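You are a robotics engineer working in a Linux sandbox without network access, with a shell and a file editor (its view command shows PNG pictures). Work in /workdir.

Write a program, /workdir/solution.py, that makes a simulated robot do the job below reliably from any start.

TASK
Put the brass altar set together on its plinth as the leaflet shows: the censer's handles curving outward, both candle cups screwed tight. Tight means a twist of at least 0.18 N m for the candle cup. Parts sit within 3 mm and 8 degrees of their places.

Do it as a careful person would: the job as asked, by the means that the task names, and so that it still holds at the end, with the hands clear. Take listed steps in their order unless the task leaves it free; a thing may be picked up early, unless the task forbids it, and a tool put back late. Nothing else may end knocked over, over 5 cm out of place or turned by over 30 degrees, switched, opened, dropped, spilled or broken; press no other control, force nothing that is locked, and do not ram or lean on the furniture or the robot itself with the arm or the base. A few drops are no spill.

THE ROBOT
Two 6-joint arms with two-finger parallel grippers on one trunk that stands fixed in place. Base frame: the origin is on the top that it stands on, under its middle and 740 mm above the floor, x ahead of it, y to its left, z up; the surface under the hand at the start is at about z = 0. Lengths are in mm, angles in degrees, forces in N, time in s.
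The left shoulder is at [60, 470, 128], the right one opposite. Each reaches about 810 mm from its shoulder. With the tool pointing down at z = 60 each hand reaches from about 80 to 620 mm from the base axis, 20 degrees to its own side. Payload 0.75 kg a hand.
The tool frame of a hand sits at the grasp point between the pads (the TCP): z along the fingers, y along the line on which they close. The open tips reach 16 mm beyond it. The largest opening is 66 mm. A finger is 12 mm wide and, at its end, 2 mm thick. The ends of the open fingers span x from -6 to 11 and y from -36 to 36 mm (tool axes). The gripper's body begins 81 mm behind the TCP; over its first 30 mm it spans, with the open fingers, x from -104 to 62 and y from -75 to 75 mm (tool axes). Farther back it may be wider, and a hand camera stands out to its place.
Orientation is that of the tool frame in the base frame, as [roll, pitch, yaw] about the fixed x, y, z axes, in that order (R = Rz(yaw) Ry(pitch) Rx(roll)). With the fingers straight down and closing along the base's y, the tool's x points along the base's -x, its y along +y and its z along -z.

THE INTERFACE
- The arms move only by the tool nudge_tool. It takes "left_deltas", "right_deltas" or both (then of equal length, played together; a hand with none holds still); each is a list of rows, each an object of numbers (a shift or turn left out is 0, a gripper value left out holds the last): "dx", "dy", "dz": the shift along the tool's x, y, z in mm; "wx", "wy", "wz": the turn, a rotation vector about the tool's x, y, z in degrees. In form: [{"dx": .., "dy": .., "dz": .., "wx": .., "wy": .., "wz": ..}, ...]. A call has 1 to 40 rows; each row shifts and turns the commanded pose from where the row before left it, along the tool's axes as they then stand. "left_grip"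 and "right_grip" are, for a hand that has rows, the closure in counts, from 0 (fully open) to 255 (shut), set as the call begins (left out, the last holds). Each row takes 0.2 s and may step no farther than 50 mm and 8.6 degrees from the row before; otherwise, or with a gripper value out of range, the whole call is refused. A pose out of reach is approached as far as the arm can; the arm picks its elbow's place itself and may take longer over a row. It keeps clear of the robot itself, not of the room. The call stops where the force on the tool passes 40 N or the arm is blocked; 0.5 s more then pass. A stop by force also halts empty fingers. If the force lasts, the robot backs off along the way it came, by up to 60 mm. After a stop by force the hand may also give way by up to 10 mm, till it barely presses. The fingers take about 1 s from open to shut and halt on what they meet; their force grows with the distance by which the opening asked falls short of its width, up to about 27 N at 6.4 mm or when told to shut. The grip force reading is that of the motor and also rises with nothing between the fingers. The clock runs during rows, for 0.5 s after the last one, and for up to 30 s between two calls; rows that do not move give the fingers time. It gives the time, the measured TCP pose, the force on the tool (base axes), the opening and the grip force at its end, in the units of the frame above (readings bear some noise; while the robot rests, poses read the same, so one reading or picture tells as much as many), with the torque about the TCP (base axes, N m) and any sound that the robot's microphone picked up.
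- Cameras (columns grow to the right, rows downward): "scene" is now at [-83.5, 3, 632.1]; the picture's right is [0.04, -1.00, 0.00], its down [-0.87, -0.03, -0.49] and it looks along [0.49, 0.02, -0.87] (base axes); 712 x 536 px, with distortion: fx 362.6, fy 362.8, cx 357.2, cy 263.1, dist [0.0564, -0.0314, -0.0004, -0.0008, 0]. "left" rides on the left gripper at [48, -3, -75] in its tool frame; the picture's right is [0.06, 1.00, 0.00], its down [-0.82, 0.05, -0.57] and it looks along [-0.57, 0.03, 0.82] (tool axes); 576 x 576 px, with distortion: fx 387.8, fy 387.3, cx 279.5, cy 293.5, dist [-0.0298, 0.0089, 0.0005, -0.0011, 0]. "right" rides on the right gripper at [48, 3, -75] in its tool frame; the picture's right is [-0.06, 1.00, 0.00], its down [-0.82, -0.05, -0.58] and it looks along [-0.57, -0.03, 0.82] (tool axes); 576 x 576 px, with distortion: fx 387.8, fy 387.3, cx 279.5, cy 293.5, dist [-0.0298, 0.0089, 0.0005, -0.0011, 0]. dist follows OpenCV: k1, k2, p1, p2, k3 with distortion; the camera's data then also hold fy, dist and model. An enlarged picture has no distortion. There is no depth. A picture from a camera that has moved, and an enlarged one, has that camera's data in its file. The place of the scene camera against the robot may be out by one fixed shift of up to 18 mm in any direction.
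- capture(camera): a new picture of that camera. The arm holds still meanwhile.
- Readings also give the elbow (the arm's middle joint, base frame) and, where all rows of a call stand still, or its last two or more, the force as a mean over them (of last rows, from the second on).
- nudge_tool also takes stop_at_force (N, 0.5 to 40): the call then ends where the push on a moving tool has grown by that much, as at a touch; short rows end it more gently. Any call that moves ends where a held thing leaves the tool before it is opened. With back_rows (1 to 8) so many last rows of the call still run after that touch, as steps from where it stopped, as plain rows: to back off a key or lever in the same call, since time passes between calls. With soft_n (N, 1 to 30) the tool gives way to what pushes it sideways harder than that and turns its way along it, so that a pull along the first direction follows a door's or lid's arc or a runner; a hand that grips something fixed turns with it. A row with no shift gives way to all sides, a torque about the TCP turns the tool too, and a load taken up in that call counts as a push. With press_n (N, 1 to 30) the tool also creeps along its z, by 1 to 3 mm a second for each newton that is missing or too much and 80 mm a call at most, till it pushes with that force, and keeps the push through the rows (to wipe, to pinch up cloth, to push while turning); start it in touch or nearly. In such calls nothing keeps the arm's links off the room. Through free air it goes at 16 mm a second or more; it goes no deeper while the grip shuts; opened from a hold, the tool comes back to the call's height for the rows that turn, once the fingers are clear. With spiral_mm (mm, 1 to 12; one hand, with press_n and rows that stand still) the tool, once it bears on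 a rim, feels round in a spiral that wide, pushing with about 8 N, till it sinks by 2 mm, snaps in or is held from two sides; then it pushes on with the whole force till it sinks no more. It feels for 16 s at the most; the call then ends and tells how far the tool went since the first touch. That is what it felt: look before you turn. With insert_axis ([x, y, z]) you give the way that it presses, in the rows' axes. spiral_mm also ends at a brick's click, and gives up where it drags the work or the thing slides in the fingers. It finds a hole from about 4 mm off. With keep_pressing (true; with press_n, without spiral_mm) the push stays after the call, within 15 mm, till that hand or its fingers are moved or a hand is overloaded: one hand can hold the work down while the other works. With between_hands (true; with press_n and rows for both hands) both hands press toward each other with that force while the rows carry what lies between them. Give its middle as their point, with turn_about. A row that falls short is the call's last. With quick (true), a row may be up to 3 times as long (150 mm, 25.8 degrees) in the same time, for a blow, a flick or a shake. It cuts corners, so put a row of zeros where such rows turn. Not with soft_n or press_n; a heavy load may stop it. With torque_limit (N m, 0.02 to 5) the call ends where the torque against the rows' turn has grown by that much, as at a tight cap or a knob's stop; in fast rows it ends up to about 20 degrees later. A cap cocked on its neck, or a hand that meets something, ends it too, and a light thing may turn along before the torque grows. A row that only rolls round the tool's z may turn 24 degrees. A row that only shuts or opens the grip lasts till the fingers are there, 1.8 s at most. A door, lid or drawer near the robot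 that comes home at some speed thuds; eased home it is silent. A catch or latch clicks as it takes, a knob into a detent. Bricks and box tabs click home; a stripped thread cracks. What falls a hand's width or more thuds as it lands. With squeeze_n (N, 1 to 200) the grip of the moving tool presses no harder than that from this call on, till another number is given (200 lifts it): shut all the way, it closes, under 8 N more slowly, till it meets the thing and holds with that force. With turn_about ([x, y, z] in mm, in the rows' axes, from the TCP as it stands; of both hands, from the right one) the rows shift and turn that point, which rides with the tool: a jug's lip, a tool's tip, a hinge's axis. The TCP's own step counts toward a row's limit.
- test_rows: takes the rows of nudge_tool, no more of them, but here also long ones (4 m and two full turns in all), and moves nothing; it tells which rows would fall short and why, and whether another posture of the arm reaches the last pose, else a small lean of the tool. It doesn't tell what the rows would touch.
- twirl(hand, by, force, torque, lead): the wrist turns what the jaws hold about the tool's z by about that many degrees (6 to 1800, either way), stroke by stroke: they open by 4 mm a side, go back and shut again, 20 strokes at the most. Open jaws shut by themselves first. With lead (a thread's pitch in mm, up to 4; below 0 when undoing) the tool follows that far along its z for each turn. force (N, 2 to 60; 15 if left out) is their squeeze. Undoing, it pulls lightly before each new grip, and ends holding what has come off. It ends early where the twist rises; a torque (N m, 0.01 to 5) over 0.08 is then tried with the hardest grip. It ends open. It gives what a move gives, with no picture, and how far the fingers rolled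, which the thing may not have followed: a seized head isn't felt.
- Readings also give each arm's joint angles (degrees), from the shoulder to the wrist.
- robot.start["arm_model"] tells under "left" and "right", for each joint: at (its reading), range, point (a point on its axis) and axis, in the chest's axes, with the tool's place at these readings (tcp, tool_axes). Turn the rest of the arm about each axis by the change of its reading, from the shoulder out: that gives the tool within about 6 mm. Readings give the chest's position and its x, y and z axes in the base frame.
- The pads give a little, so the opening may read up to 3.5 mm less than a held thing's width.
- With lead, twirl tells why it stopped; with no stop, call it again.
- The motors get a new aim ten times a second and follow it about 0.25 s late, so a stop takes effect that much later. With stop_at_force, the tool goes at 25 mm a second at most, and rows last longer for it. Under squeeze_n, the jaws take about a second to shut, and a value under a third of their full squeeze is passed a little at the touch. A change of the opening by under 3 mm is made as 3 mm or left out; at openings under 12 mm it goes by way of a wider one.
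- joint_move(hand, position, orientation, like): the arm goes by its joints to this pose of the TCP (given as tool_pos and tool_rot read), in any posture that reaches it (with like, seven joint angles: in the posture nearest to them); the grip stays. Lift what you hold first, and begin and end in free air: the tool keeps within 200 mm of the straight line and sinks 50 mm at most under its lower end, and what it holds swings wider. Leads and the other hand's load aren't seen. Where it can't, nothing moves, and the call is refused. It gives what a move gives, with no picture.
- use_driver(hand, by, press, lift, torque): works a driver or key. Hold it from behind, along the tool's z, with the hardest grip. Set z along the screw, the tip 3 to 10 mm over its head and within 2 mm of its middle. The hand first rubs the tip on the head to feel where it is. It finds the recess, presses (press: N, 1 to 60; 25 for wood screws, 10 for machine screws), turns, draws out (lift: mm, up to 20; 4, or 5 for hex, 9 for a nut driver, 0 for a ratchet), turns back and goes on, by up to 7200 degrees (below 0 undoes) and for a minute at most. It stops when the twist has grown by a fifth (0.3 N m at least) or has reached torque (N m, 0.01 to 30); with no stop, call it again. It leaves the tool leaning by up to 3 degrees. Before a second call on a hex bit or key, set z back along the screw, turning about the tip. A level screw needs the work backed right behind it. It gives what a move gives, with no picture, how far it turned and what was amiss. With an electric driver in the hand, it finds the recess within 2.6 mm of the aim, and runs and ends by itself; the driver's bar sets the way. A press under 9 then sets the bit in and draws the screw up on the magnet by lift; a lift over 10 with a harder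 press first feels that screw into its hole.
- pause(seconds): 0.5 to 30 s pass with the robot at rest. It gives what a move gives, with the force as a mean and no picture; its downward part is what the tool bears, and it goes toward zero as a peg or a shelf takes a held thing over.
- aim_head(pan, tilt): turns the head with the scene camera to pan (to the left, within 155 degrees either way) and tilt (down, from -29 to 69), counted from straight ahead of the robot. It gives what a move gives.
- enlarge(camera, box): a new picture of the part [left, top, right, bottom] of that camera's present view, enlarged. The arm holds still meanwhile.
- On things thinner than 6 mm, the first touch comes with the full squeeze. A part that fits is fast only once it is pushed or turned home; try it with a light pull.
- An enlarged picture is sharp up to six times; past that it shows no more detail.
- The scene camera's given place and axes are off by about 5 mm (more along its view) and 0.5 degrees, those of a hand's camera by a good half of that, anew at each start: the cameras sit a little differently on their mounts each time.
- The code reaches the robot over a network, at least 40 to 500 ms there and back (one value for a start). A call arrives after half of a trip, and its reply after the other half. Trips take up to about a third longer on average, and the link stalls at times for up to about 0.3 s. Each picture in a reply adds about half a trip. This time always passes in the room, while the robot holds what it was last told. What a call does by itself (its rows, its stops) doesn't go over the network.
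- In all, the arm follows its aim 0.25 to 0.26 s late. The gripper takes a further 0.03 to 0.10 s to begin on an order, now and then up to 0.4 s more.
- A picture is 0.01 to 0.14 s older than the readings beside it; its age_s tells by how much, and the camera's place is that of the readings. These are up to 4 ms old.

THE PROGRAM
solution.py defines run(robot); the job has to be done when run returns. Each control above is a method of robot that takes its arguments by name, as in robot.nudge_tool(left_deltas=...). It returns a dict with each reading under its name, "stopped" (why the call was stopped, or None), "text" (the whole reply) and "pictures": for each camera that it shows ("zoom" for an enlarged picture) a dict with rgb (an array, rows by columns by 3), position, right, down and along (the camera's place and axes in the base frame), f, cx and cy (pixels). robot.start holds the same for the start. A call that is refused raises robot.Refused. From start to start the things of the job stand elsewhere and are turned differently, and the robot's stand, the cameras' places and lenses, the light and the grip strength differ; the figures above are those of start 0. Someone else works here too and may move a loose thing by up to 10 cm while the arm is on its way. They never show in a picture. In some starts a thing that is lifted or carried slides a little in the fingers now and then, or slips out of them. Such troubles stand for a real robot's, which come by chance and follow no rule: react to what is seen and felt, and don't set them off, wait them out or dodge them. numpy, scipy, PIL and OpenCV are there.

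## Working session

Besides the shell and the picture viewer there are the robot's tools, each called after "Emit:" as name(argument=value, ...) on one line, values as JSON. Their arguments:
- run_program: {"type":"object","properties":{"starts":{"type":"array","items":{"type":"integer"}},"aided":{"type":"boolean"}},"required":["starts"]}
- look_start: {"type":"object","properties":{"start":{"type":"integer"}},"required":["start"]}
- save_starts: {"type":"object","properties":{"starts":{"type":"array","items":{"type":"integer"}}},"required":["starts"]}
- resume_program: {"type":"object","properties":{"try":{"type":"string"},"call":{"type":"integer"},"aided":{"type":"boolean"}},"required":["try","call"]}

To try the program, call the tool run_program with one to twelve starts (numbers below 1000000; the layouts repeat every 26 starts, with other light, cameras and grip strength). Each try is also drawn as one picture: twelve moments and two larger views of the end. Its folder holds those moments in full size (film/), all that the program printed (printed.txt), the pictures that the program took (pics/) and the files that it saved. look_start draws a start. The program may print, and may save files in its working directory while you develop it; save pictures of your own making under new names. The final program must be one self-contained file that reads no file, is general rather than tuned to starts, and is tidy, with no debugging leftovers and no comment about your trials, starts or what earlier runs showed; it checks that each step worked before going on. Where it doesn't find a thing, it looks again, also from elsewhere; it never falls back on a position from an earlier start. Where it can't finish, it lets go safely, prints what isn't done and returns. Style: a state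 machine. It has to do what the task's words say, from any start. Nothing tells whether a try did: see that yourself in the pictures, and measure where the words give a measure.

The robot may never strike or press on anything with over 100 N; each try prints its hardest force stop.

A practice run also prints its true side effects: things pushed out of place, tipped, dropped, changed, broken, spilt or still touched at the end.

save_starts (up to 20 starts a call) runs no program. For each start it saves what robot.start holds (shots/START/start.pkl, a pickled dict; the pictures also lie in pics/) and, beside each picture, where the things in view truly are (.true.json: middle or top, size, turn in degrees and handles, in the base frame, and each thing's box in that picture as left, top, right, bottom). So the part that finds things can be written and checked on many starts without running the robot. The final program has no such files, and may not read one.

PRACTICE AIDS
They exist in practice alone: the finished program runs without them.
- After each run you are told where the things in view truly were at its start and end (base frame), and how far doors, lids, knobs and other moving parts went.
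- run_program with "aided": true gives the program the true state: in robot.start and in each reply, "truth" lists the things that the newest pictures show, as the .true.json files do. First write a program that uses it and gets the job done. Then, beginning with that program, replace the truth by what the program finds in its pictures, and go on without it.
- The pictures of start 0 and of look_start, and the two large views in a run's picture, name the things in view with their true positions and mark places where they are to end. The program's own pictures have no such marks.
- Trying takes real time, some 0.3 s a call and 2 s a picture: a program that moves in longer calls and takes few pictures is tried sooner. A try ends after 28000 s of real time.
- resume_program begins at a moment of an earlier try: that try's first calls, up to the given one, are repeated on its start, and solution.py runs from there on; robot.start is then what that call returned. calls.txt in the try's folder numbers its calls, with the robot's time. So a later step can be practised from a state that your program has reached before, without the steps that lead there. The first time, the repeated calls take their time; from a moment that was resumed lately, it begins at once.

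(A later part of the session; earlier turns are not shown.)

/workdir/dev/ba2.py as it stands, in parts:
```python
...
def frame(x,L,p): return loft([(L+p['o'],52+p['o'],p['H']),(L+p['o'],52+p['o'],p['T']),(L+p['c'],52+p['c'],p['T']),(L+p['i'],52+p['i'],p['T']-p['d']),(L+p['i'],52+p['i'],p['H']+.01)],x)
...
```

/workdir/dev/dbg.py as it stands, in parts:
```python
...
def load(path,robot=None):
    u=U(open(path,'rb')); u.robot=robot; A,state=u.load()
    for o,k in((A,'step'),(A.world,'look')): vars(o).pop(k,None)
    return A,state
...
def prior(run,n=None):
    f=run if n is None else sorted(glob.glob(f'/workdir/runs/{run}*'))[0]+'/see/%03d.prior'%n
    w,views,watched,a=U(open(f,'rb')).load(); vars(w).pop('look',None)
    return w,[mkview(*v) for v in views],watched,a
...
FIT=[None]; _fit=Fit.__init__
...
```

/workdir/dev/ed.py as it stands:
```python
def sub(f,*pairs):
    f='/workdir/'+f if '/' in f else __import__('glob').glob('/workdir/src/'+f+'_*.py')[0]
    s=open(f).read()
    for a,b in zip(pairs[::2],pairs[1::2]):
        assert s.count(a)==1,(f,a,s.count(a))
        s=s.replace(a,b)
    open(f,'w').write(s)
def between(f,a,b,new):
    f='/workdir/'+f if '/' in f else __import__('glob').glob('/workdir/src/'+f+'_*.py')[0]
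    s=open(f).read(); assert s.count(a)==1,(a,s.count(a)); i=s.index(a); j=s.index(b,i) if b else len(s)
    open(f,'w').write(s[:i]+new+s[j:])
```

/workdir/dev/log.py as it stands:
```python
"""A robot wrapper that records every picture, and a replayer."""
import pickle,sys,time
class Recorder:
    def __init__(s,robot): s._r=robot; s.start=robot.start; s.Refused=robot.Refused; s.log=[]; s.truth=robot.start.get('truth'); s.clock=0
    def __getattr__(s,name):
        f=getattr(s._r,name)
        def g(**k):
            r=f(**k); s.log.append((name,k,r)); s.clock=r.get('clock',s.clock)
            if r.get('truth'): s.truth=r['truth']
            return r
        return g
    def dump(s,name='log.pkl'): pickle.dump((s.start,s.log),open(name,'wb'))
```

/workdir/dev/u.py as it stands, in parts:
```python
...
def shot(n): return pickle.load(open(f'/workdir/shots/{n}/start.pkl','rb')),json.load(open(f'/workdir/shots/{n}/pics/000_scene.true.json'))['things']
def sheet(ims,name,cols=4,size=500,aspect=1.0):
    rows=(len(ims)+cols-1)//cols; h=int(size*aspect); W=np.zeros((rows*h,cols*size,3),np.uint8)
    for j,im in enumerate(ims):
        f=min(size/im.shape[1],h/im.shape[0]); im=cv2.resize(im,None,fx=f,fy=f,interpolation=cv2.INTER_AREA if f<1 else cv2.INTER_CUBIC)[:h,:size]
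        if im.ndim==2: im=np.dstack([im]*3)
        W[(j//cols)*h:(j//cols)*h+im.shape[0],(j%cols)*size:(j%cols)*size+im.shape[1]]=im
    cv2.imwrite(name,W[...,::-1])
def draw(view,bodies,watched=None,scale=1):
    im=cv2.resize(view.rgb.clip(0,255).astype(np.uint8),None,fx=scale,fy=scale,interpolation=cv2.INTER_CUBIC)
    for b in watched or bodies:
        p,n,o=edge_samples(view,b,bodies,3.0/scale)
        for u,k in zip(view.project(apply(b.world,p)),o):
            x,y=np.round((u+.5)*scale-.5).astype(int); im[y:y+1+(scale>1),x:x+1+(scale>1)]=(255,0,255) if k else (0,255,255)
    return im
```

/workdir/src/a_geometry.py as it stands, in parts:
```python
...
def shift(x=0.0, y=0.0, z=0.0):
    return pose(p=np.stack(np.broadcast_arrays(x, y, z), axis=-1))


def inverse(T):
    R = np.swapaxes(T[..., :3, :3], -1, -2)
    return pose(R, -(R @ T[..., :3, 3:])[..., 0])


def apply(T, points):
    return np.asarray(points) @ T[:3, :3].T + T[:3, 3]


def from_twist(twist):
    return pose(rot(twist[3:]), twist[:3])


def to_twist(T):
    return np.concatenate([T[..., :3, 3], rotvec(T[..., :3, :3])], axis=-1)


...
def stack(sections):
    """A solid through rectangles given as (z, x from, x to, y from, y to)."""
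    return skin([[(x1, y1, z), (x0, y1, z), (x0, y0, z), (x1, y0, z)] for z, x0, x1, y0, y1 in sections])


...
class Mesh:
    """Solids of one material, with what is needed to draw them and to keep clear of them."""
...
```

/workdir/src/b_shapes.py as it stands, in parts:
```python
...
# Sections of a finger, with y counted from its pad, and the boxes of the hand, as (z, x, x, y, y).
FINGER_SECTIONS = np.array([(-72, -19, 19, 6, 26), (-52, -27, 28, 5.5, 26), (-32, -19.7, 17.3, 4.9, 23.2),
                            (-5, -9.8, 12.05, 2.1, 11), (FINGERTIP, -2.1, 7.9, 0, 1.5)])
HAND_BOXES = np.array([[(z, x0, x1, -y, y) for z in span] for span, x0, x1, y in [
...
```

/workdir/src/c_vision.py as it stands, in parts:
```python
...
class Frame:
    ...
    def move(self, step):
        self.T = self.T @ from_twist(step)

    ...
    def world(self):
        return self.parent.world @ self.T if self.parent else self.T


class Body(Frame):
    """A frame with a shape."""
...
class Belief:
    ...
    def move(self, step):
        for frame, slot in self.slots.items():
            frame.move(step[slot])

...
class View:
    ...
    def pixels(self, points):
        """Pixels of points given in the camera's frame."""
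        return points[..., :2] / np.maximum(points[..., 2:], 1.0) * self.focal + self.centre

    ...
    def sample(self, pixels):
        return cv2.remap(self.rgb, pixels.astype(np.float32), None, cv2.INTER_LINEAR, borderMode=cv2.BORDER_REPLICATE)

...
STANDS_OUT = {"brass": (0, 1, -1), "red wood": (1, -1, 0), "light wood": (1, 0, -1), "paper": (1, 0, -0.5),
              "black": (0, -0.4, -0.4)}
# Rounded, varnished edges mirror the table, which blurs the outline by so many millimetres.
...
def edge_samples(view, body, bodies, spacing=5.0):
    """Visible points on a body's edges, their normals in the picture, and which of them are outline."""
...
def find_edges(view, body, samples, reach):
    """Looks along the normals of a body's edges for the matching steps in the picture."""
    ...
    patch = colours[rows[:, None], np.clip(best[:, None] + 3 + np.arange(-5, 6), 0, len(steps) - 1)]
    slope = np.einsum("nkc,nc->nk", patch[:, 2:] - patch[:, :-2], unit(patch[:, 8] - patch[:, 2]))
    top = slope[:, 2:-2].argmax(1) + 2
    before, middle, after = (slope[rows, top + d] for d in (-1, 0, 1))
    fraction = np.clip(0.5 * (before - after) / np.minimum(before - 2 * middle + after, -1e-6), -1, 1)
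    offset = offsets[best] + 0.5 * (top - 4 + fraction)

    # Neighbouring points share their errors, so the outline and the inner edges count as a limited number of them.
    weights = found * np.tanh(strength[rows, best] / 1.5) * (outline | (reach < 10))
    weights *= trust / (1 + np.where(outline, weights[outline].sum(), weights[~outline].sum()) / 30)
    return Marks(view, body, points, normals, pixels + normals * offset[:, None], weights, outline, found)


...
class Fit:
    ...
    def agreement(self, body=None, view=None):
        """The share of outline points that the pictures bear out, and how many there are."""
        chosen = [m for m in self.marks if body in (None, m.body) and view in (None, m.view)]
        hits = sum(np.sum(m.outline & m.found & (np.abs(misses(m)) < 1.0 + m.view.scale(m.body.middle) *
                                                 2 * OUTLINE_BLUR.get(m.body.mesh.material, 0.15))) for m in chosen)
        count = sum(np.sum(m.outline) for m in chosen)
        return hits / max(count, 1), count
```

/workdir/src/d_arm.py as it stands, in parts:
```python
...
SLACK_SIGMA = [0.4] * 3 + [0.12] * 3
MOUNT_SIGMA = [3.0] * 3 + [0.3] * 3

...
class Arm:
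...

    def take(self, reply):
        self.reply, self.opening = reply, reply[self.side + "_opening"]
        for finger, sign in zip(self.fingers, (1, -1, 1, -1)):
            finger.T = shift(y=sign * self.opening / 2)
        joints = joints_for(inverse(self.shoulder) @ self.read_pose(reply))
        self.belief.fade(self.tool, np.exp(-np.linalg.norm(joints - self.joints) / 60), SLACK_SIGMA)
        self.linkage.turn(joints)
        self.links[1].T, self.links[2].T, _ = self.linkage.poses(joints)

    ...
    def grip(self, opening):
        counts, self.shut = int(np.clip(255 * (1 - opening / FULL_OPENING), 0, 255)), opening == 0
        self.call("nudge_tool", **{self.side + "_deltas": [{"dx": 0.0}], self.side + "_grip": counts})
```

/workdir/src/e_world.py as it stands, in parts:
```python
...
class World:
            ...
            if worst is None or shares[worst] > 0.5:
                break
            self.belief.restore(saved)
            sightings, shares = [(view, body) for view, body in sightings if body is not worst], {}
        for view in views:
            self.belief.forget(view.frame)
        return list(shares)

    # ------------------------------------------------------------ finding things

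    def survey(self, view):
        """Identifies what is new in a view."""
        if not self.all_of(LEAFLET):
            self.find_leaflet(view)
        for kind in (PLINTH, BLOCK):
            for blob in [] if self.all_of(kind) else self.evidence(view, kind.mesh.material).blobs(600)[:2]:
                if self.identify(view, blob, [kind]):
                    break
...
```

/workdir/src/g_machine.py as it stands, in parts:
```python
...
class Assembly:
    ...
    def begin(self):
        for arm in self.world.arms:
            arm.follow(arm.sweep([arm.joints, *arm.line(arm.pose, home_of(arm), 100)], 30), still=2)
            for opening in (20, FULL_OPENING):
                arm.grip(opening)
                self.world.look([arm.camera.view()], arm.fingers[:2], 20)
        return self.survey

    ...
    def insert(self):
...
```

View /tmp/x.png

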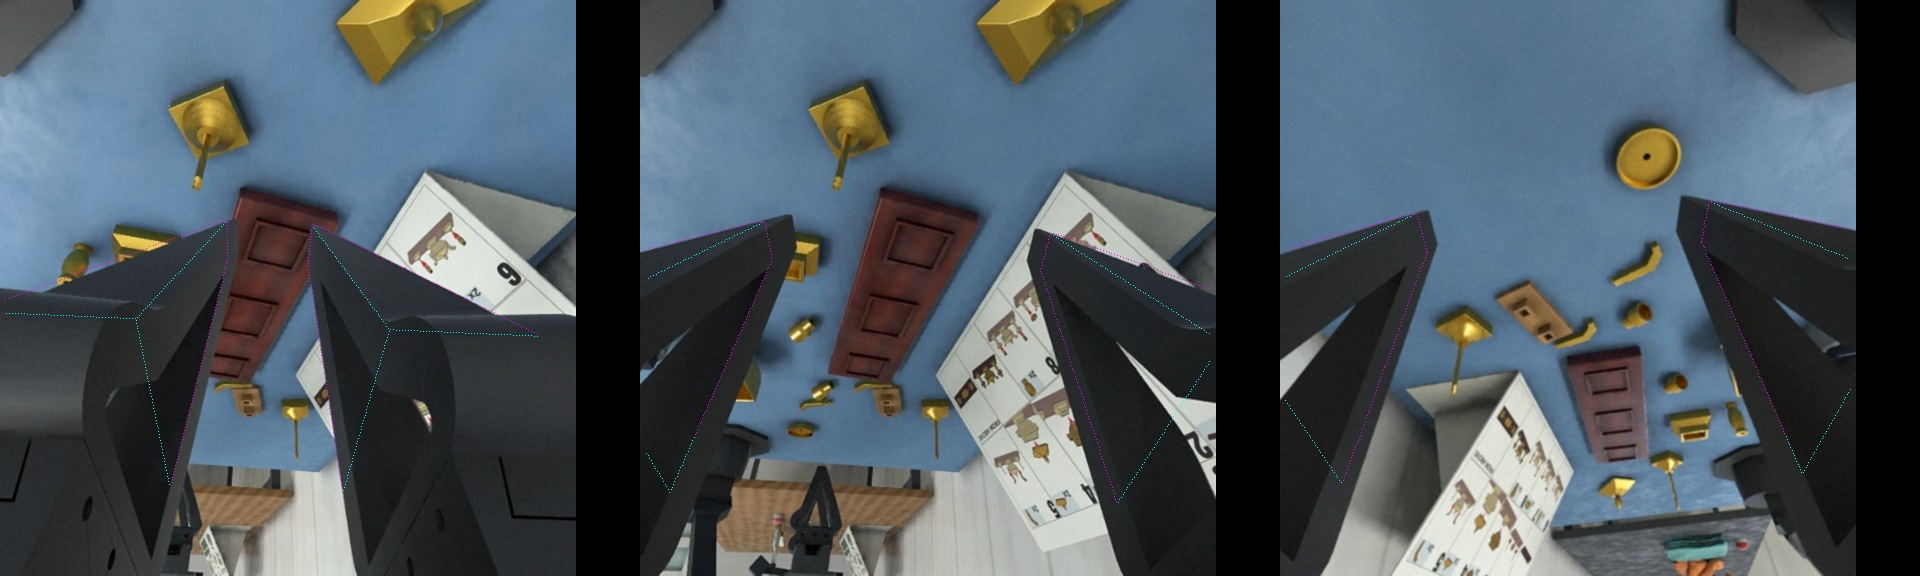

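```bash
cd /workdir/dev; cat > t24.py <<'E'
from dbg import *
ims=[]
for run in ('014_start0','017_start1','017_start3','017_start5','017_start6'):
  for k in (0,1):
    w,v1,f1_,a=prior(run,1+2*k); w2,v2,f2,_=prior(run,2+2*k)
    arm=w.arms[k]; v2[0].frame=arm.camera; views=[v1[0],v2[0]]
    sets=[[Body(b.mesh,b.T.copy(),arm.tool) for b in x.arms[k].fingers] for x in (w,w2)]
    g=np.arange(-12,12.1,1.5); S=np.stack(np.meshgrid(g,g,g),-1).reshape(-1,3); score=np.zeros(len(S))
    for v,bs in zip(views,sets):
        for b in bs[:2]:
            p,n,o=edge_samples(v,b,bs,6); p,n=apply(inverse(v.frame.world)@b.world,p[o]),n[o]
            px=v.pixels(p-S[:,None])
            L=lambda x:np.log(v.sample(x).max(2)+12)
            score+=np.tanh((L(px+5*n)-L(px-5*n))/.3).sum(1)
    best=S[score.argmax()]; T0=arm.camera.T.copy()
    arm.camera.move(np.r_[best,0,0,0])
    print(run,k,'open',w.arms[k].opening,w2.arms[k].opening,best,'%.0f'%score.max(),'cam',T0[:3,3],arm.camera.T[:3,3])
    if k==0 and run[-1] in'036': ims+=[draw(v,bs,bs[:2])[150:] for v,bs in zip(views,sets)]
sheet(ims[::2]+ims[1::2],'/tmp/x.png',3,640,.74)
E
python t24.py
```

```text
014_start0 0 open 20.4 65.7 [0.  3.  1.5] 268 cam [ 47.86  -3.34 -75.3 ] [ 44.55  -3.14 -75.8 ]Traceback (most recent call last):
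  File "/workdir/dev/t24.py", line 14, in <module>
    score+=np.tanh((L(px+5*n)-L(px-5*n))/.3).sum(1)
                    ~^^^^^^^^
  File "/workdir/dev/t24.py", line 13, in <lambda>
    L=lambda x:np.log(v.sample(x).max(2)+12)
                      ~~~~~~~~^^^
  File "/workdir/src/c_vision.py", line 172, in sample
    return cv2.remap(self.rgb, pixels.astype(np.float32), None, cv2.INTER_LINEAR, borderMode=cv2.BORDER_REPLICATE)
           ~~~~~~~~~^^^^^^^^^^^^^^^^^^^^^^^^^^^^^^^^^^^^^^^^^^^^^^^^^^^^^^^^^^^^^^^^^^^^^^^^^^^^^^^^^^^^^^^^^^^^^^
cv2.error: OpenCV(4.12.0) /io/opencv/modules/imgproc/src/imgwarp.cpp:1703: error: (-215:Assertion failed) !_map1.empty() in function 'remap'
```

View /tmp/x.png

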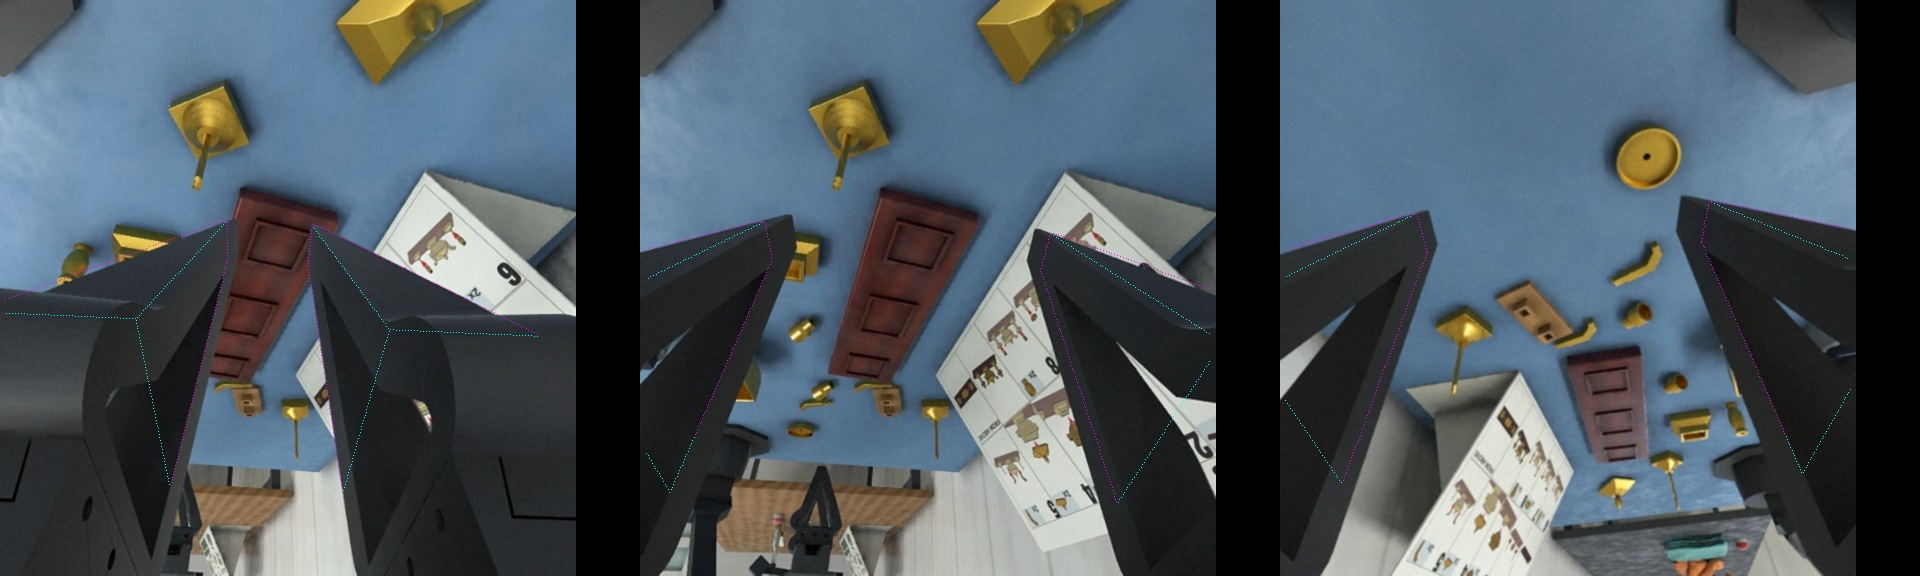

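```bash
cd /workdir/dev; sed -i "s/('014_start0',/(/; s/in'036'/in'136'/" t24.py; python t24.py
```

```text
017_start1 0 open 19.7 65.8 [0.  1.5 3. ] 262 cam [ 47.42  -3.35 -75.18] [ 44.47  -3.17 -73.59]
017_start1 1 open 20.4 66.0 [-1.5  1.5  6. ] 266 cam [ 47.61   3.54 -74.73] [ 43.03   1.77 -70.69]
017_start3 0 open 20.2 65.8 [ 1.5  0.  -4.5] 261 cam [ 47.29  -2.37 -75.26] [ 49.96  -1.03 -78.94]
017_start3 1 open 20.4 66.0 [ 0.  -1.5  3. ] 270 cam [ 47.89   1.99 -75.11] [ 47.4    1.96 -71.79]
017_start5 0 open 20.3 66.1 [1.5 1.5 1.5] 259 cam [ 47.63  -3.01 -75.19] [ 45.63  -1.38 -74.82]
017_start5 1 open 20.3 66.1 [-3.   4.5  3. ] 277 cam [ 48.16   3.25 -75.08] [ 42.94  -0.07 -75.22]
017_start6 0 open 19.8 66.0 [ 1.5 -1.5 -4.5] 246 cam [ 47.06  -2.64 -75.1 ] [ 50.95  -1.37 -77.92]
017_start6 1 open 20.8 66.0 [ 1.5  3.  -1.5] 274 cam [ 47.92   2.23 -75.11] [ 46.24   3.64 -78.06]
```

View /tmp/x.png

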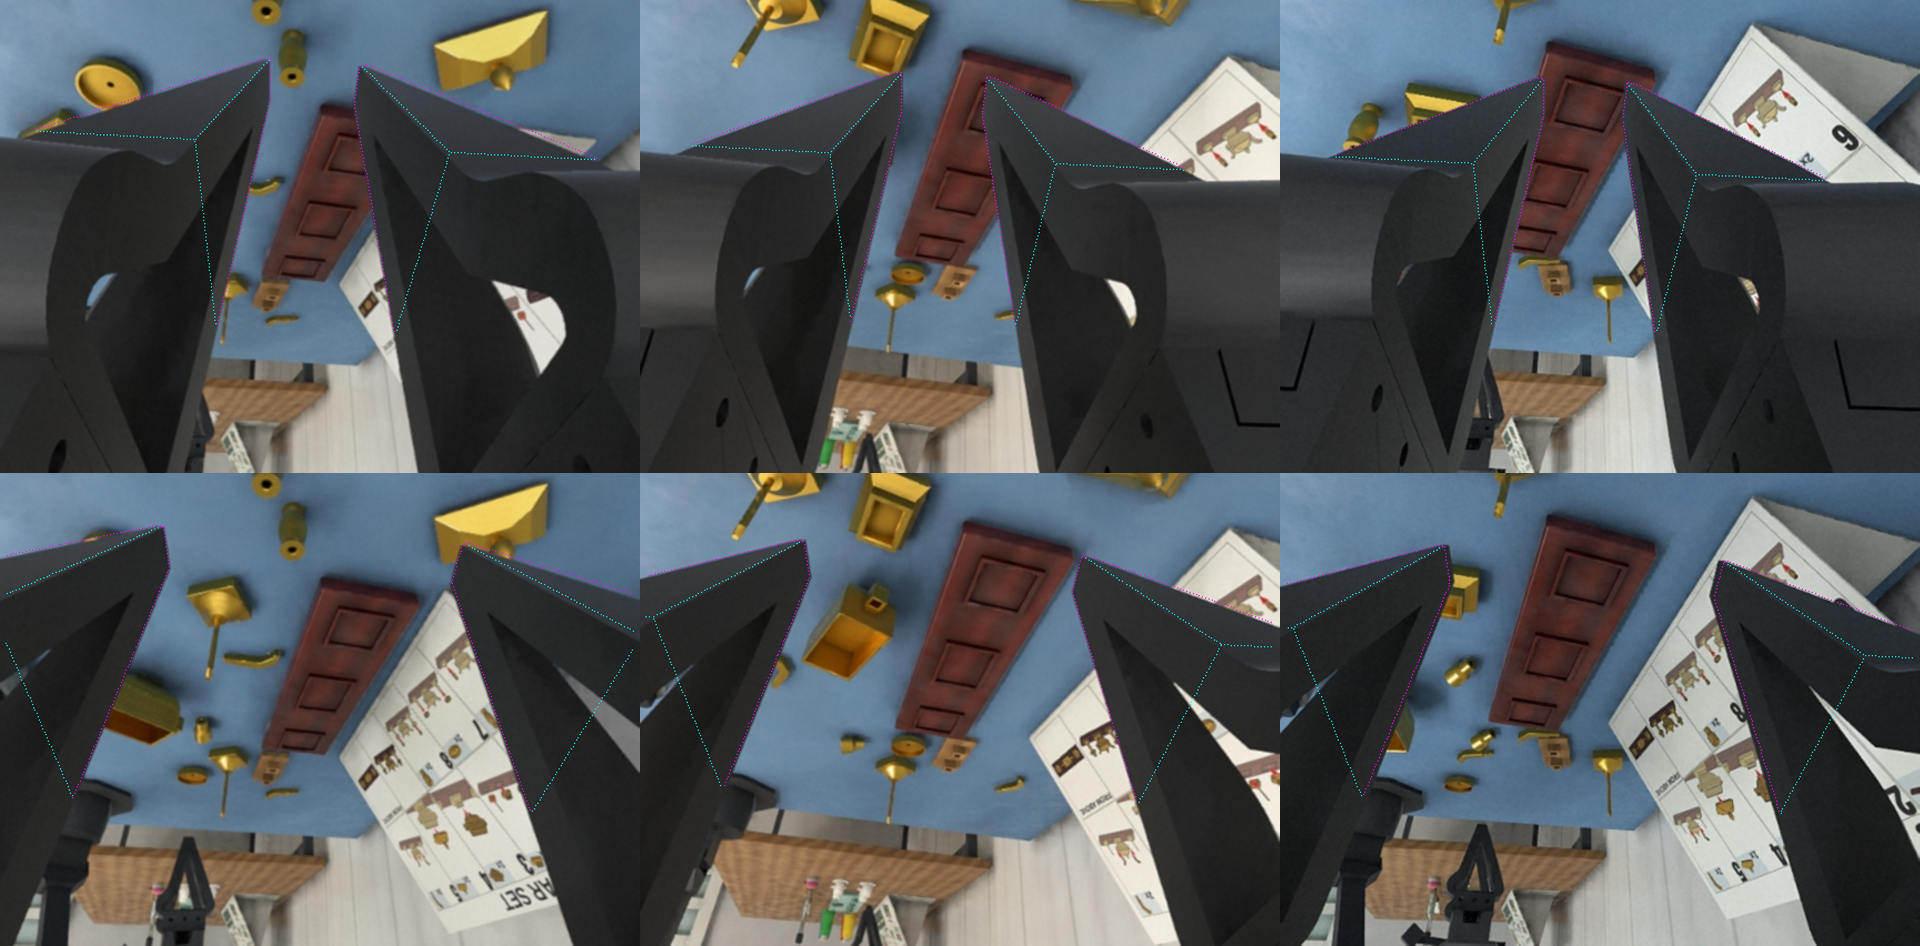

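```bash
cd /workdir; cat > /tmp/e3.py <<'E'
import sys; sys.path.insert(0,'/workdir/dev')
from ed import *
sub('c','"black": (0, -0.4, -0.4)}','"black": (-0.3, -0.25, -0.25)}','(outline | (reach < 10))','(outline | (reach < 10 and material != "black"))')
sub('d','''        for finger, sign in zip(self.fingers, (1, -1, 1, -1)):
            finger.T = shift(y=sign * self.opening / 2)
        joints =''','''        self.place_fingers(self.opening)
        joints =''','''    def take(self, reply):''','''    def place_fingers(self, opening):
        for finger, sign in zip(self.fingers, (1, -1, 1, -1)):
            finger.T = shift(y=sign * opening / 2)

    def take(self, reply):''')
sub('e','''    # ------------------------------------------------------------ finding things
''','''    def locate_camera(self, arm):
        """Finds how a hand's camera sits on its mount from where it sees the dark fingers at two openings."""
        shifts = np.mgrid[-12:13:1.5, -12:13:1.5, -15:16:1.5].reshape(3, -1).T
        views, scores = {}, np.zeros(len(shifts))
        for opening in (20.2, FULL_OPENING):
            arm.grip(opening)
            view = views[opening] = arm.camera.view()
            for finger in arm.fingers[:2]:
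                points, normals, outline = edge_samples(view, finger, arm.fingers)
                pixels = view.pixels(apply(inverse(arm.camera.world) @ finger.world, points[outline]) - shifts[:, None])
                inside, outside = (view.sample(pixels + side * normals[outline]).max(2) + 12 for side in (-5, 5))
                scores += np.tanh(np.log(outside / inside) / 0.3).sum(1)
        arm.camera.move(np.r_[shifts[scores.argmax()], 0, 0, 0])
        for opening, view in views.items():
            arm.place_fingers(opening)
            self.look([view], arm.fingers[:2], 7)

    # ------------------------------------------------------------ finding things
''')
sub('g','''            for opening in (20, FULL_OPENING):
                arm.grip(opening)
                self.world.look([arm.camera.view()], arm.fingers[:2], 20)
''','''            self.world.locate_camera(arm)
''')
E
python /tmp/e3.py; cd dev; cat > t24.py <<'E'
from dbg import *
for run in ('017_start1','017_start3','017_start5','017_start6'):
  for k in (0,1):
    w,v1,f1_,a=prior(run,1+2*k); w2,v2,f2,_=prior(run,2+2*k)
    arm=w.arms[k]; v2[0].frame=arm.camera; views=[v1[0],v2[0]]
    arm.grip=arm.place_fingers; arm.camera.view=lambda:views.pop(0)
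    look=w.look
    def L(*a):
        r=look(*a); print(arm.camera.T[:3,3],len(r),'%.2f'%FIT[0].agreement()[0],end=' | ')
    w.look=L; w.locate_camera(arm); print()
import glob
ims=[cv2.imread(sorted(glob.glob(f'/workdir/runs/017_start{n}/pics/*_scene.png'))[1])[...,::-1] for n in (1,3,5,6)]
sheet(ims,'/tmp/x.png',2,712,.753)
for n in range(26):
    print(n,[(o['centre'][:2],o['yaw']) for o in shot(n)[1] if 'leaf' in o['name']],end='; ')
E
python t24.py
```

```text
[ 46.18  -3.45 -76.89] 2 0.89 | [ 45.32  -3.42 -74.69] 2 0.93 | 
[ 43.34   2.02 -71.73] 2 0.93 | [ 43.44   2.08 -72.  ] 2 0.95 | 
[ 50.83  -1.44 -79.75] 2 0.74 | [ 50.84  -1.71 -79.85] 2 0.99 | 
[ 46.61   2.21 -68.17] 2 0.95 | [ 46.89   2.23 -68.81] 2 0.93 | 
[ 45.92  -1.75 -73.95] 2 0.82 | [ 45.67  -1.95 -73.46] 2 0.98 | 
[ 42.68   0.74 -74.14] 2 0.95 | [ 42.84   0.77 -74.61] 2 0.98 | 
[ 53.55  -1.53 -83.96] 2 0.65 | [ 52.53  -1.6  -81.68] 2 0.95 | 
[ 45.56   4.06 -77.73] 2 0.91 | [ 46.53   4.16 -80.19] 2 1.00 | 
0 [([659.0, 61.0], -90.0)]; 1 [([616.0, 52.0], -88.0)]; 2 []; 3 []; 4 []; 5 []; 6 [([567.0, 155.0], -92.0)]; 7 [([549.0, 100.0], -90.0)]; 8 []; 9 []; 10 [([631.0, 94.0], -85.0)]; 11 []; 12 []; 13 [([602.0, 135.0], -89.0)]; 14 [([652.0, 90.0], -91.0)]; 15 [([671.0, 109.0], -88.0)]; 16 [([637.0, 8.0], -87.0)]; 17 []; 18 [([554.0, 69.0], -87.0)]; 19 [([623.0, -6.0], -89.0)]; 20 []; 21 [([668.0, 78.0], -90.0)]; 22 [([666.0, 128.0], -88.0)]; 23 [([596.0, 136.0], -91.0)]; 24 []; 25 [([607.0, 42.0], -94.0)]; 
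```

View /tmp/x.png

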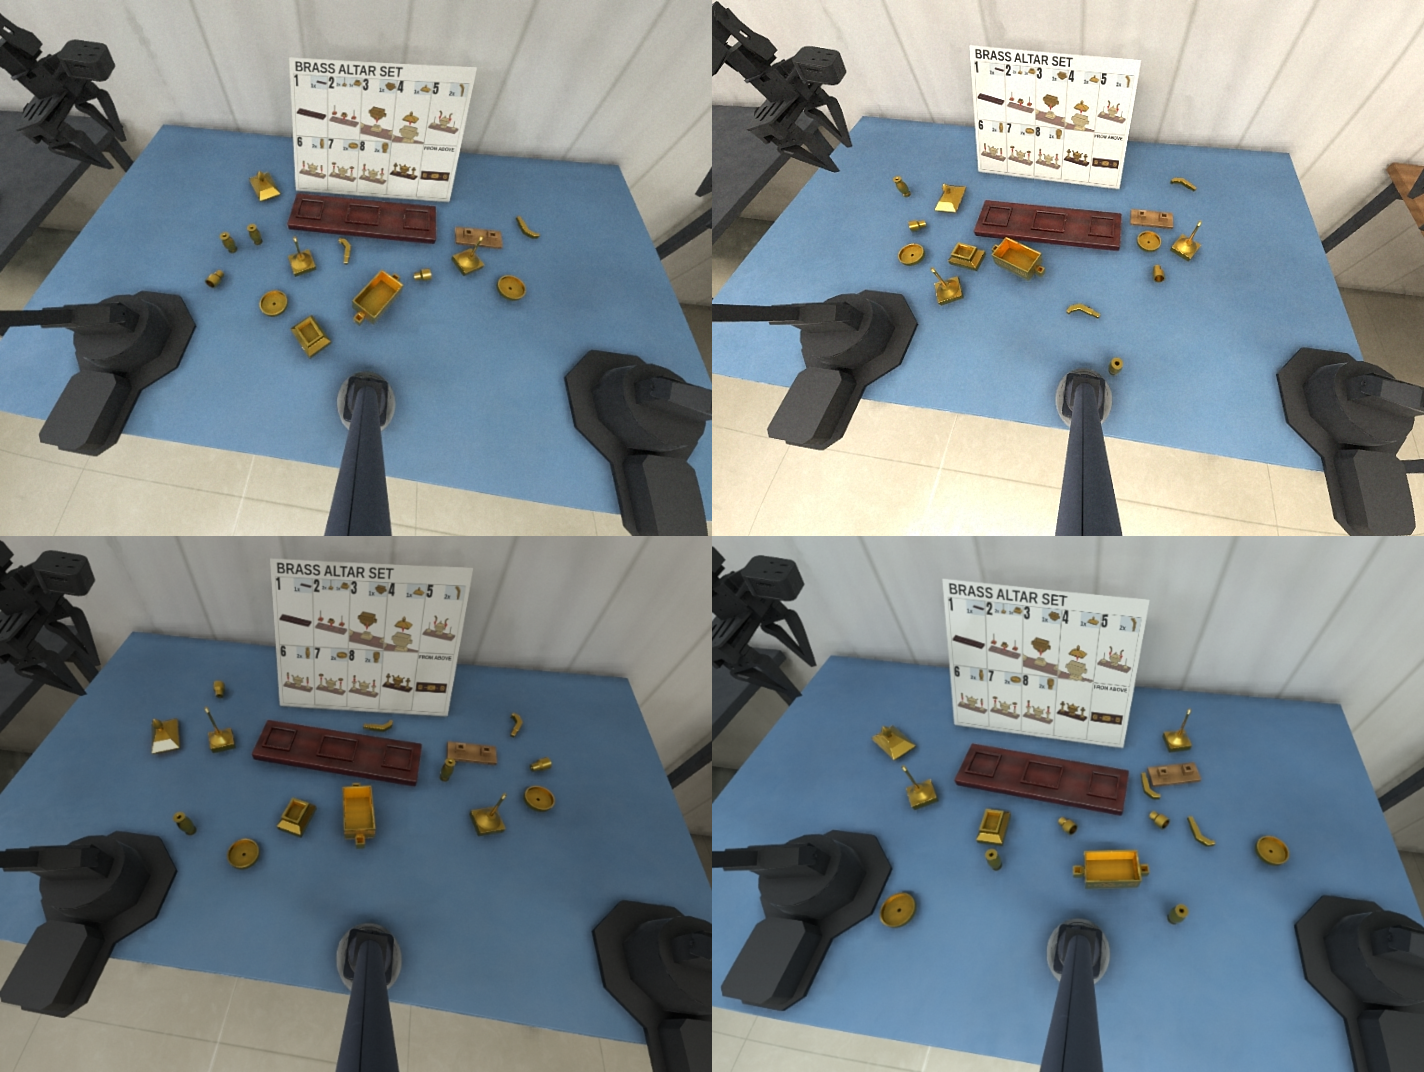

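```bash
cd /workdir/dev; cat > t25.py <<'E'
from dbg import *
from scipy.optimize import least_squares
import b_shapes
S0=FINGER_SECTIONS[2:].copy()
def meshes(S): return [Mesh('black',stack(s)) for s in (S,S[:,[0,1,2,4,3]]*(1,1,1,-1,-1))]
D=[]
for run in ('017_start1','017_start3','017_start5','017_start6'):
  for k in (0,1):
    w,v1,f1_,a=prior(run,1+2*k); w2,v2,f2,_=prior(run,2+2*k)
    arm=w.arms[k]; v2[0].frame=arm.camera; views=[v1[0],v2[0]]; vs=list(views); T0=arm.camera.T.copy()
    arm.grip=arm.place_fingers; arm.camera.view=lambda:views.pop(0)
    w.locate_camera(arm)
    for v in vs: v.frame=arm.camera
    D.append((arm,vs,T0))
S=S0.copy(); op=np.array([20.2,66.])
for it in range(3):
  M=meshes(S); obs=[]
  for i,(arm,vs,T0) in enumerate(D):
    for j,v in enumerate(vs):
        arm.place_fingers(op[j])
        for s,b in enumerate(arm.fingers[:2]):
            b.mesh=M[s]
        for s,b in enumerate(arm.fingers[:2]):
            m=find_edges(v,b,edge_samples(v,b,arm.fingers,4),4); ok=m.outline&m.found
            p=m.points[ok]; V=M[s].vertices; E=M[s].edges; a,d=V[E[:,0]],V[E[:,1]]-V[E[:,0]]
            t=np.clip(((p[:,None]-a)*d).sum(2)/(d*d).sum(1),0,1); e=np.linalg.norm(a+d*t[...,None]-p[:,None],axis=2).argmin(1)
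            obs.append((i,j,s,E[e],t[np.arange(len(p)),e],m.normals[ok],m.targets[ok],v))
  def un(x):
    s=S0.copy(); s[:,1:]+=x[:12].reshape(3,4); s[1,0]+=x[12]; return s,np.array([20.2,66])+x[13:15],x[15:].reshape(-1,6)
  def res(x,prior=True):
    s,o,c=un(x); V=[stack(q)[0] for q in (s,s[:,[0,1,2,4,3]]*(1,1,1,-1,-1))]; r=[]
    for i,j,f,E,t,n,tg,v in obs:
        p=V[f][E[:,0]]*(1-t[:,None])+V[f][E[:,1]]*t[:,None]+(0,(1-2*f)*o[j]/2,0)
        r.append(((v.pixels(apply(inverse(D[i][2]@from_twist(c[i])),p))-tg)*n).sum(1))
    if not prior: return np.concatenate(r)
    return np.concatenate([q/.5/2 for q in r]+[x[:12]/1,x[12:13]/2,x[13:15]/(.3,.1),(c/(2.5,2.5,3.5,.3,.3,.3)).ravel(),[(x[8]+x[9])/.05]])
  x0=np.r_[np.zeros(15),np.concatenate([to_twist(inverse(T0)@a.camera.T) for a,_,T0 in D])] if it==0 else x
  print('rms before %.2f'%np.std(res(x0,False)),end=' ')
  x=least_squares(res,x0,loss='soft_l1').x; S,op,c=un(x); print('after %.2f'%np.std(res(x,False)))
  for (a,_,T0),q in zip(D,c): a.camera.T=T0@from_twist(q)
print(S0,'\n',S,op); print(np.c_[c,[a.camera.T[:3,3] for a,_,_ in D]])
E
python t25.py
```

```text
rms before 0.46 after 0.44
rms before 0.44 after 0.44
rms before 0.45 after 0.45
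[[-32.   -19.7   17.3    4.9   23.2 ]
 [ -5.    -9.8   12.05   2.1   11.  ]
 [ 16.    -2.1    7.9    0.     1.5 ]] 
 [[-32.   -19.47  17.28   4.67  22.99]
 [ -5.07  -9.71  12.01   1.97  10.99]
 [ 16.    -2.12   7.92  -0.12   1.47]] [20.4  65.98]
[[ -0.26   1.29   2.1    0.01   0.2   -0.11  45.14  -3.47 -74.2 ]
 [ -1.2    1.95   4.97  -0.    -0.21   0.    43.23   2.08 -71.79]
 [  0.83  -0.21  -5.38  -0.17   0.27  -0.18  50.6   -1.74 -79.54]
 [  0.32  -2.73   6.02   0.01  -0.15   0.1   46.66   2.23 -68.61]
 [  0.84   0.61   2.94  -0.13   0.41   0.15  45.5   -2.04 -73.13]
 [ -2.13   4.26   3.83   0.15  -0.09   0.22  42.61   0.78 -74.4 ]
 [  1.76  -0.69  -7.94  -0.    -0.05  -0.03  52.28  -1.19 -81.2 ]
 [  1.87   4.15  -3.24   0.02   0.01   0.    46.28   4.01 -80.14]]
```

```bash
cd /workdir; sed -n '/^\[22[0-9] /,/^\[29[5-9] /p' runs/017_start1/trace.txt | cut -c1-230 | head -70
```

```text
[224 419s 328r] insert 
      push [-1.6 1.2 -4.0] miss [-1.1 0.6 -1.8] F [11.0 -13.9 -0.4]
      push [1.1 -0.6 -4.0] miss [1.1 1.0 -2.3] F [-0.5 0.4 1.9]
   look 39 s2.8 lid:77/98/95 plinth:83/66/69 foot:-/89/86 foot:76/83/- stand:100/67/60 bowl:8/97/89 
      offset [0.8 -0.8 0.2 -0.0 -0.3 0.0]
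[229 422s 335r] release 
   look 40 s2.8 lid:81/98/95 plinth:80/67/64 foot:-/85/85 foot:63/90/- stand:80/75/62 bowl:12/98/89 
      offset [0.7 -0.7 0.0 -0.2 -0.0 0.0]
[234 430s 344r] choose 
[234 430s 346r] reach take:r0 offe:r30 rece:l61 seat:l10 second handle
   look 41 s4.1 handle:88/75 
[240 446s 355r] grasp 
Trouble in 'grasp': the right arm was stopped: stopped in row 5 (right hand): the force on the tool passed its limit at 47 N (the readings are from after the stop); the commanded pose is now the measured one
[244 456s 359r] recover 
   forget handle [473.0 -351.8 5.7]
[247 462s 361r] survey 
   look 42 s2.3 plinth:78 foot:63 foot:68 bowl:84 lid:95 NOT stand
   found handle q0.89 [471.2 -350.4 5.7] tilt 90
[251 468s 367r] choose 
[251 468s 367r] reach take:l0 offe:l60 rece:r33 seat:r30 first handle
   look 43 s0.4 handle:91/- 
[255 481s 373r] grasp 
      shut 10.8 of 11.5 force 33.3
   look 44 s1.5 handle:86 
[260 490s 379r] decide 
[260 490s 380r] hand_over offe:l58 rece:r33 seat:r30 first handle
   look 45 s0.9 handle:82 
   look 46 s6.6 handle:38/83 
      shut 0.0 of 12.0 force 22.9
Trouble in 'hand_over': the fingers have not closed on the censer handle
[272 519s 402r] recover 
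      push [0.0 0.0 12.0] miss [-2.8 0.2 20.1] F [0.5 -1.0 -8.1]
   look 47 s4.1  NOT handle
   look 48 s2.8  NOT handle
   look 49 s2.1 handle:96 
[275 525s 408r] survey 
   look 50 s1.5 plinth:77 foot:63 foot:68 bowl:88 lid:91 NOT stand
[280 542s 422r] choose 
[280 542s 422r] decide 
[280 542s 423r] set_down set :l14 None
   look 51 s0.2 handle:97 
      push [0.3 7.5 -5.4] miss [-2.4 -4.8 9.0] F [-1.8 3.9 -5.7]
      push [2.4 4.8 -4.6] miss [-3.3 -2.0 2.7] F [5.5 -12.1 -2.6]
      push [3.3 2.0 -4.2] miss [-3.4 -1.7 4.3] F [3.1 -10.9 -0.9]
      push [3.4 1.7 -4.2] miss [-3.4 -1.6 4.4] F [4.3 -11.4 -0.9]
   look 52 s4.7  NOT handle
   forget handle [235.0 15.0 13.2]
[289 564s 440r] survey 
   look 53 s1.0 plinth:79 foot:72 foot:68 bowl:84 lid:100 NOT stand
   found handle q0.78 [229.3 32.7 5.8] tilt 90
[293 572s 446r] choose 
[293 572s 447r] reach take:r0 offe:r60 rece:l31 seat:l10 second handle
Trouble in 'reach': the right arm has not followed its way
[294 583s 452r] recover 
   forget handle [229.3 32.7 5.8]
[297 588s 455r] survey 
```

```bash
cd /workdir; python - <<'E'
import sys; sys.path.insert(0,'/workdir/dev')
from ed import *
sub('b','(-32, -19.7, 17.3, 4.9, 23.2)','(-32, -19.5, 17.3, 4.7, 23)','(-5, -9.8, 12.05, 2.1, 11)','(-5, -9.7, 12, 2, 11)')
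sub('e','(20.2, FULL','(20.4, FULL')
sub('d','MOUNT_SIGMA = [3.0] * 3 + [0.3] * 3','MOUNT_SIGMA = [2.5, 2.5, 5.0] + [0.3] * 3')
import pickle,numpy as np
L=pickle.load(open('/workdir/runs/017_start1/log.pkl','rb'))
for i in (293,347,348,378,396,397):
    n,k,r=L[i]; print(i,n,{a:(len(b) if isinstance(b,list) else b) for a,b in k.items()}); print('  ',r['text'][:420].replace('\n',' | ')); print('  ',r.get('left_joint angles'),r.get('right_joint angles'))
E
sed -n '/^\[26[0-9] /,/^\[28[0-9] /p' runs/017_start3/trace.txt | cut -c1-200 | head -8;  sed -n '/^\[29[0-9] /,/^\[45[0-9] /p' runs/017_start3/trace.txt | cut -c1-170 | grep -v "push\|^\[" | head -40
```

```text
293 nudge_tool {'right_deltas': 34}
   clock: 582.8 | left_tool_pos: [293.0, 468.9, 277.1] | left_tool_rot: [-177.4, 12.1, 102.8] | left_force: [6.4, 0.7, 1.1] | left_mean force: [5.66, 0.35, 1.58] | left_torque: [0.08, -0.13, 0.07] | left_opening: 25.0 | left_grasp_force: 0.2 | left_joint angles: [-10.1, -22.6, 0.0, 104.1, 12.4, 100.4, -85.6] | left_elbow: [1.1, 459.0, 427.9] | right_tool_pos: [217.3, 21.7, 23.6] | right_tool_rot: [-178.4, 2.3, 164.9] | right_force: [-2.9, -15.
   [-10.1, -22.6, 0.0, 104.1, 12.4, 100.4, -85.6] [73.2, 39.8, 0.0, 69.2, -2.4, 72.6, 89.0]
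347 nudge_tool {'left_deltas': 40}
   clock: 729.0 | left_tool_pos: [194.4, -27.5, 257.6] | left_tool_rot: [126.8, -41.8, -73.0] | left_force: [-6.3, 10.7, -2.4] | left_mean force: [-7.17, 12.08, -2.97] | left_torque: [0.17, -0.02, -0.33] | left_opening: 10.8 | left_grasp_force: 32.8 | left_joint angles: [54.8, 20.5, 0.0, 77.4, 64.5, 79.0, 128.3] | left_elbow: [153.0, 338.1, 388.0] | right_tool_pos: [296.6, -459.9, 258.0] | right_tool_rot: [-179.5, 10.2, -100.3] | right_force: 
   [54.8, 20.5, 0.0, 77.4, 64.5, 79.0, 128.3] [-6.1, -24.3, 0.0, 108.8, 10.1, 94.1, -85.0]
348 capture {'camera': 'left'}
   taken
   None None
378 nudge_tool {'right_deltas': 28}
   clock: 807.8 | left_tool_pos: [301.5, 458.6, 316.9] | left_tool_rot: [176.4, 7.8, 100.6] | left_force: [1.2, -1.1, 0.6] | left_mean force: [0.6, -0.11, 0.08] | left_torque: [0.01, 0.01, 0.02] | left_opening: 25.9 | left_grasp_force: 0.1 | left_joint angles: [-3.2, -23.0, 0.0, 96.2, 7.4, 102.2, -80.6] | left_elbow: [-2.0, 466.0, 426.8] | right_tool_pos: [168.7, 30.3, 27.8] | right_tool_rot: [-177.8, -1.0, -87.1] | right_force: [-0.4, -13.5, 
   [-3.2, -23.0, 0.0, 96.2, 7.4, 102.2, -80.6] [78.7, 37.8, 0.0, 71.9, -2.6, 70.8, -13.4]
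396 nudge_tool {'left_deltas': 16}
   clock: 847.3 | left_tool_pos: [176.1, -16.0, 185.9] | left_tool_rot: [-178.3, 34.7, 60.2] | left_force: [0.0, -2.5, -7.6] | left_mean force: [-0.19, -1.52, -7.39] | left_torque: [-0.22, -0.24, 0.16] | left_opening: 10.8 | left_grasp_force: 33.6 | left_joint angles: [65.6, 14.7, 0.0, 85.5, 32.3, 63.3, -65.3] | left_elbow: [115.0, 347.9, 402.9] | right_tool_pos: [292.0, -464.0, 260.2] | right_tool_rot: [-179.7, 9.5, -100.7] | right_force: [2.
   [65.6, 14.7, 0.0, 85.5, 32.3, 63.3, -65.3] [-6.6, -24.8, 0.0, 108.7, 9.5, 95.0, -85.0]
397 capture {'camera': 'left'}
   taken
   None None
[260 467s 368r] decide 
[260 467s 369r] set_down set :r2 take:r0 offe:r30 rece:l61 seat:l10 first handle
   look 46 s0.3 handle:94 
      push [-1.0 -0.8 -4.4] miss [0.7 0.4 -0.6] F [-4.0 -13.6 -1.2]
      push [-0.7 -0.4 -4.1] miss [0.9 0.8 -0.0] F [1.9 3.2 4.2]
      push [-0.9 -0.8 -4.1] miss [0.4 0.9 -0.4] F [2.7 2.8 3.3]
      push [-0.4 -0.9 -4.1] miss [0.2 1.0 -0.0] F [2.2 3.1 4.1]
      push [-0.2 -1.0 -4.1] miss [-0.2 0.8 -0.3] F [0.2 3.4 5.7]
   look 53 s3.3 handle:89/90/89 plinth:82/84/61 foot:81/91/87 stand:-/81/- bowl:100/80/91 lid:100/89/95 
      offset [0.3 -0.5 28.8 -0.6 0.3 0.6]
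   look 54 s1.8 handle:94/91/100 plinth:72/90/60 foot:47/90/89 stand:-/100/- bowl:85/80/89 lid:100/89/93 
      offset [-0.7 0.2 22.9 -0.1 0.4 -0.2]
   look 55 s2.9 handle:100/93/90 plinth:0/88/64 foot:90/89/86 stand:-/87/68 bowl:75/76/89 lid:100/88/93 
      offset [0.1 -0.2 0.8 0.5 -0.0 -0.4]
   look 56 s4.6 handle:48/100/20 plinth:76/92/64 foot:61/88/89 stand:-/93/70 bowl:100/81/89 lid:98/92/89 
      offset [0.8 -2.8 -0.9 -1.3 2.5 -1.0]
   look 57 s2.0 handle:80/100 
      shut 11.3 of 12.0 force 33.3
   look 58 s1.9 handle:95 
   look 59 s3.6 handle:75/93/35 plinth:98/84/70 foot:100/90/83 stand:-/75/- bowl:77/82/94 lid:100/91/94 
      offset [-5.6 -2.4 31.6 -1.6 6.7 -0.3]
   look 60 s2.7 handle:86/92/10 plinth:83/89/62 foot:66/91/86 stand:-/100/50 bowl:100/80/89 lid:98/88/96 
      offset [-0.2 -0.1 20.7 -0.1 -0.0 0.2]
   look 61 s5.0 handle:84/100/100 plinth:83/90/61 foot:87/86/82 stand:-/87/70 bowl:100/87/89 lid:100/91/94 
      offset [0.2 -0.7 1.3 0.6 0.0 -2.5]
   look 62 s4.1 handle:73/100/42 plinth:85/89/62 foot:54/90/87 stand:-/81/65 bowl:90/87/89 lid:100/90/96 
      offset [0.9 -2.9 -0.1 -2.6 1.0 -1.8]
   look 63 s1.1 handle:89/100 
      shut 11.3 of 12.0 force 33.1
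   look 64 s1.6 handle:93 
   look 65 s4.2 handle:76/97/78 plinth:96/88/63 foot:100/90/83 stand:-/81/- bowl:87/78/93 lid:100/87/95 
      offset [-6.6 -1.1 31.2 -1.1 5.8 2.2]
   look 66 s2.6 handle:86/92/4 plinth:74/87/63 foot:85/90/85 stand:-/100/- bowl:90/80/89 lid:100/90/97 
      offset [-0.1 0.1 21.3 -0.4 -0.2 0.0]
   look 67 s4.6 handle:82/100/100 plinth:84/92/59 foot:83/89/77 stand:-/80/65 bowl:85/86/89 lid:98/88/91 
      offset [0.1 -0.5 0.8 0.9 0.0 -2.1]
   look 68 s4.4 handle:80/98/67 plinth:80/89/61 foot:65/87/84 stand:-/86/62 bowl:77/86/89 lid:98/89/93 
      offset [0.9 -3.2 0.3 -3.1 1.3 -1.3]
   look 69 s0.9 handle:78/98 
      shut 11.3 of 12.0 force 32.6
   look 70 s2.5 handle:92 
   look 71 s6.7 handle:90/95/78 plinth:96/82/63 foot:88/89/83 stand:-/87/- bowl:100/78/91 lid:100/87/84 
      offset [-6.7 1.9 31.1 0.7 8.0 5.9]
   look 72 s2.5 handle:64/97/57 plinth:85/80/61 foot:77/91/87 stand:-/100/- bowl:90/78/84 lid:100/88/82 
      offset [-0.3 0.4 22.0 0.1 -0.0 0.0]
   look 73 s2.3 handle:72/100/91 plinth:70/84/59 foot:82/90/85 stand:-/86/76 bowl:87/77/86 lid:100/88/85 
      offset [0.3 0.6 0.8 0.2 -0.1 -0.9]
   look 74 s3.9 handle:76/100/14 plinth:83/85/62 foot:51/89/87 stand:-/81/71 bowl:90/75/85 lid:100/89/85 
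```

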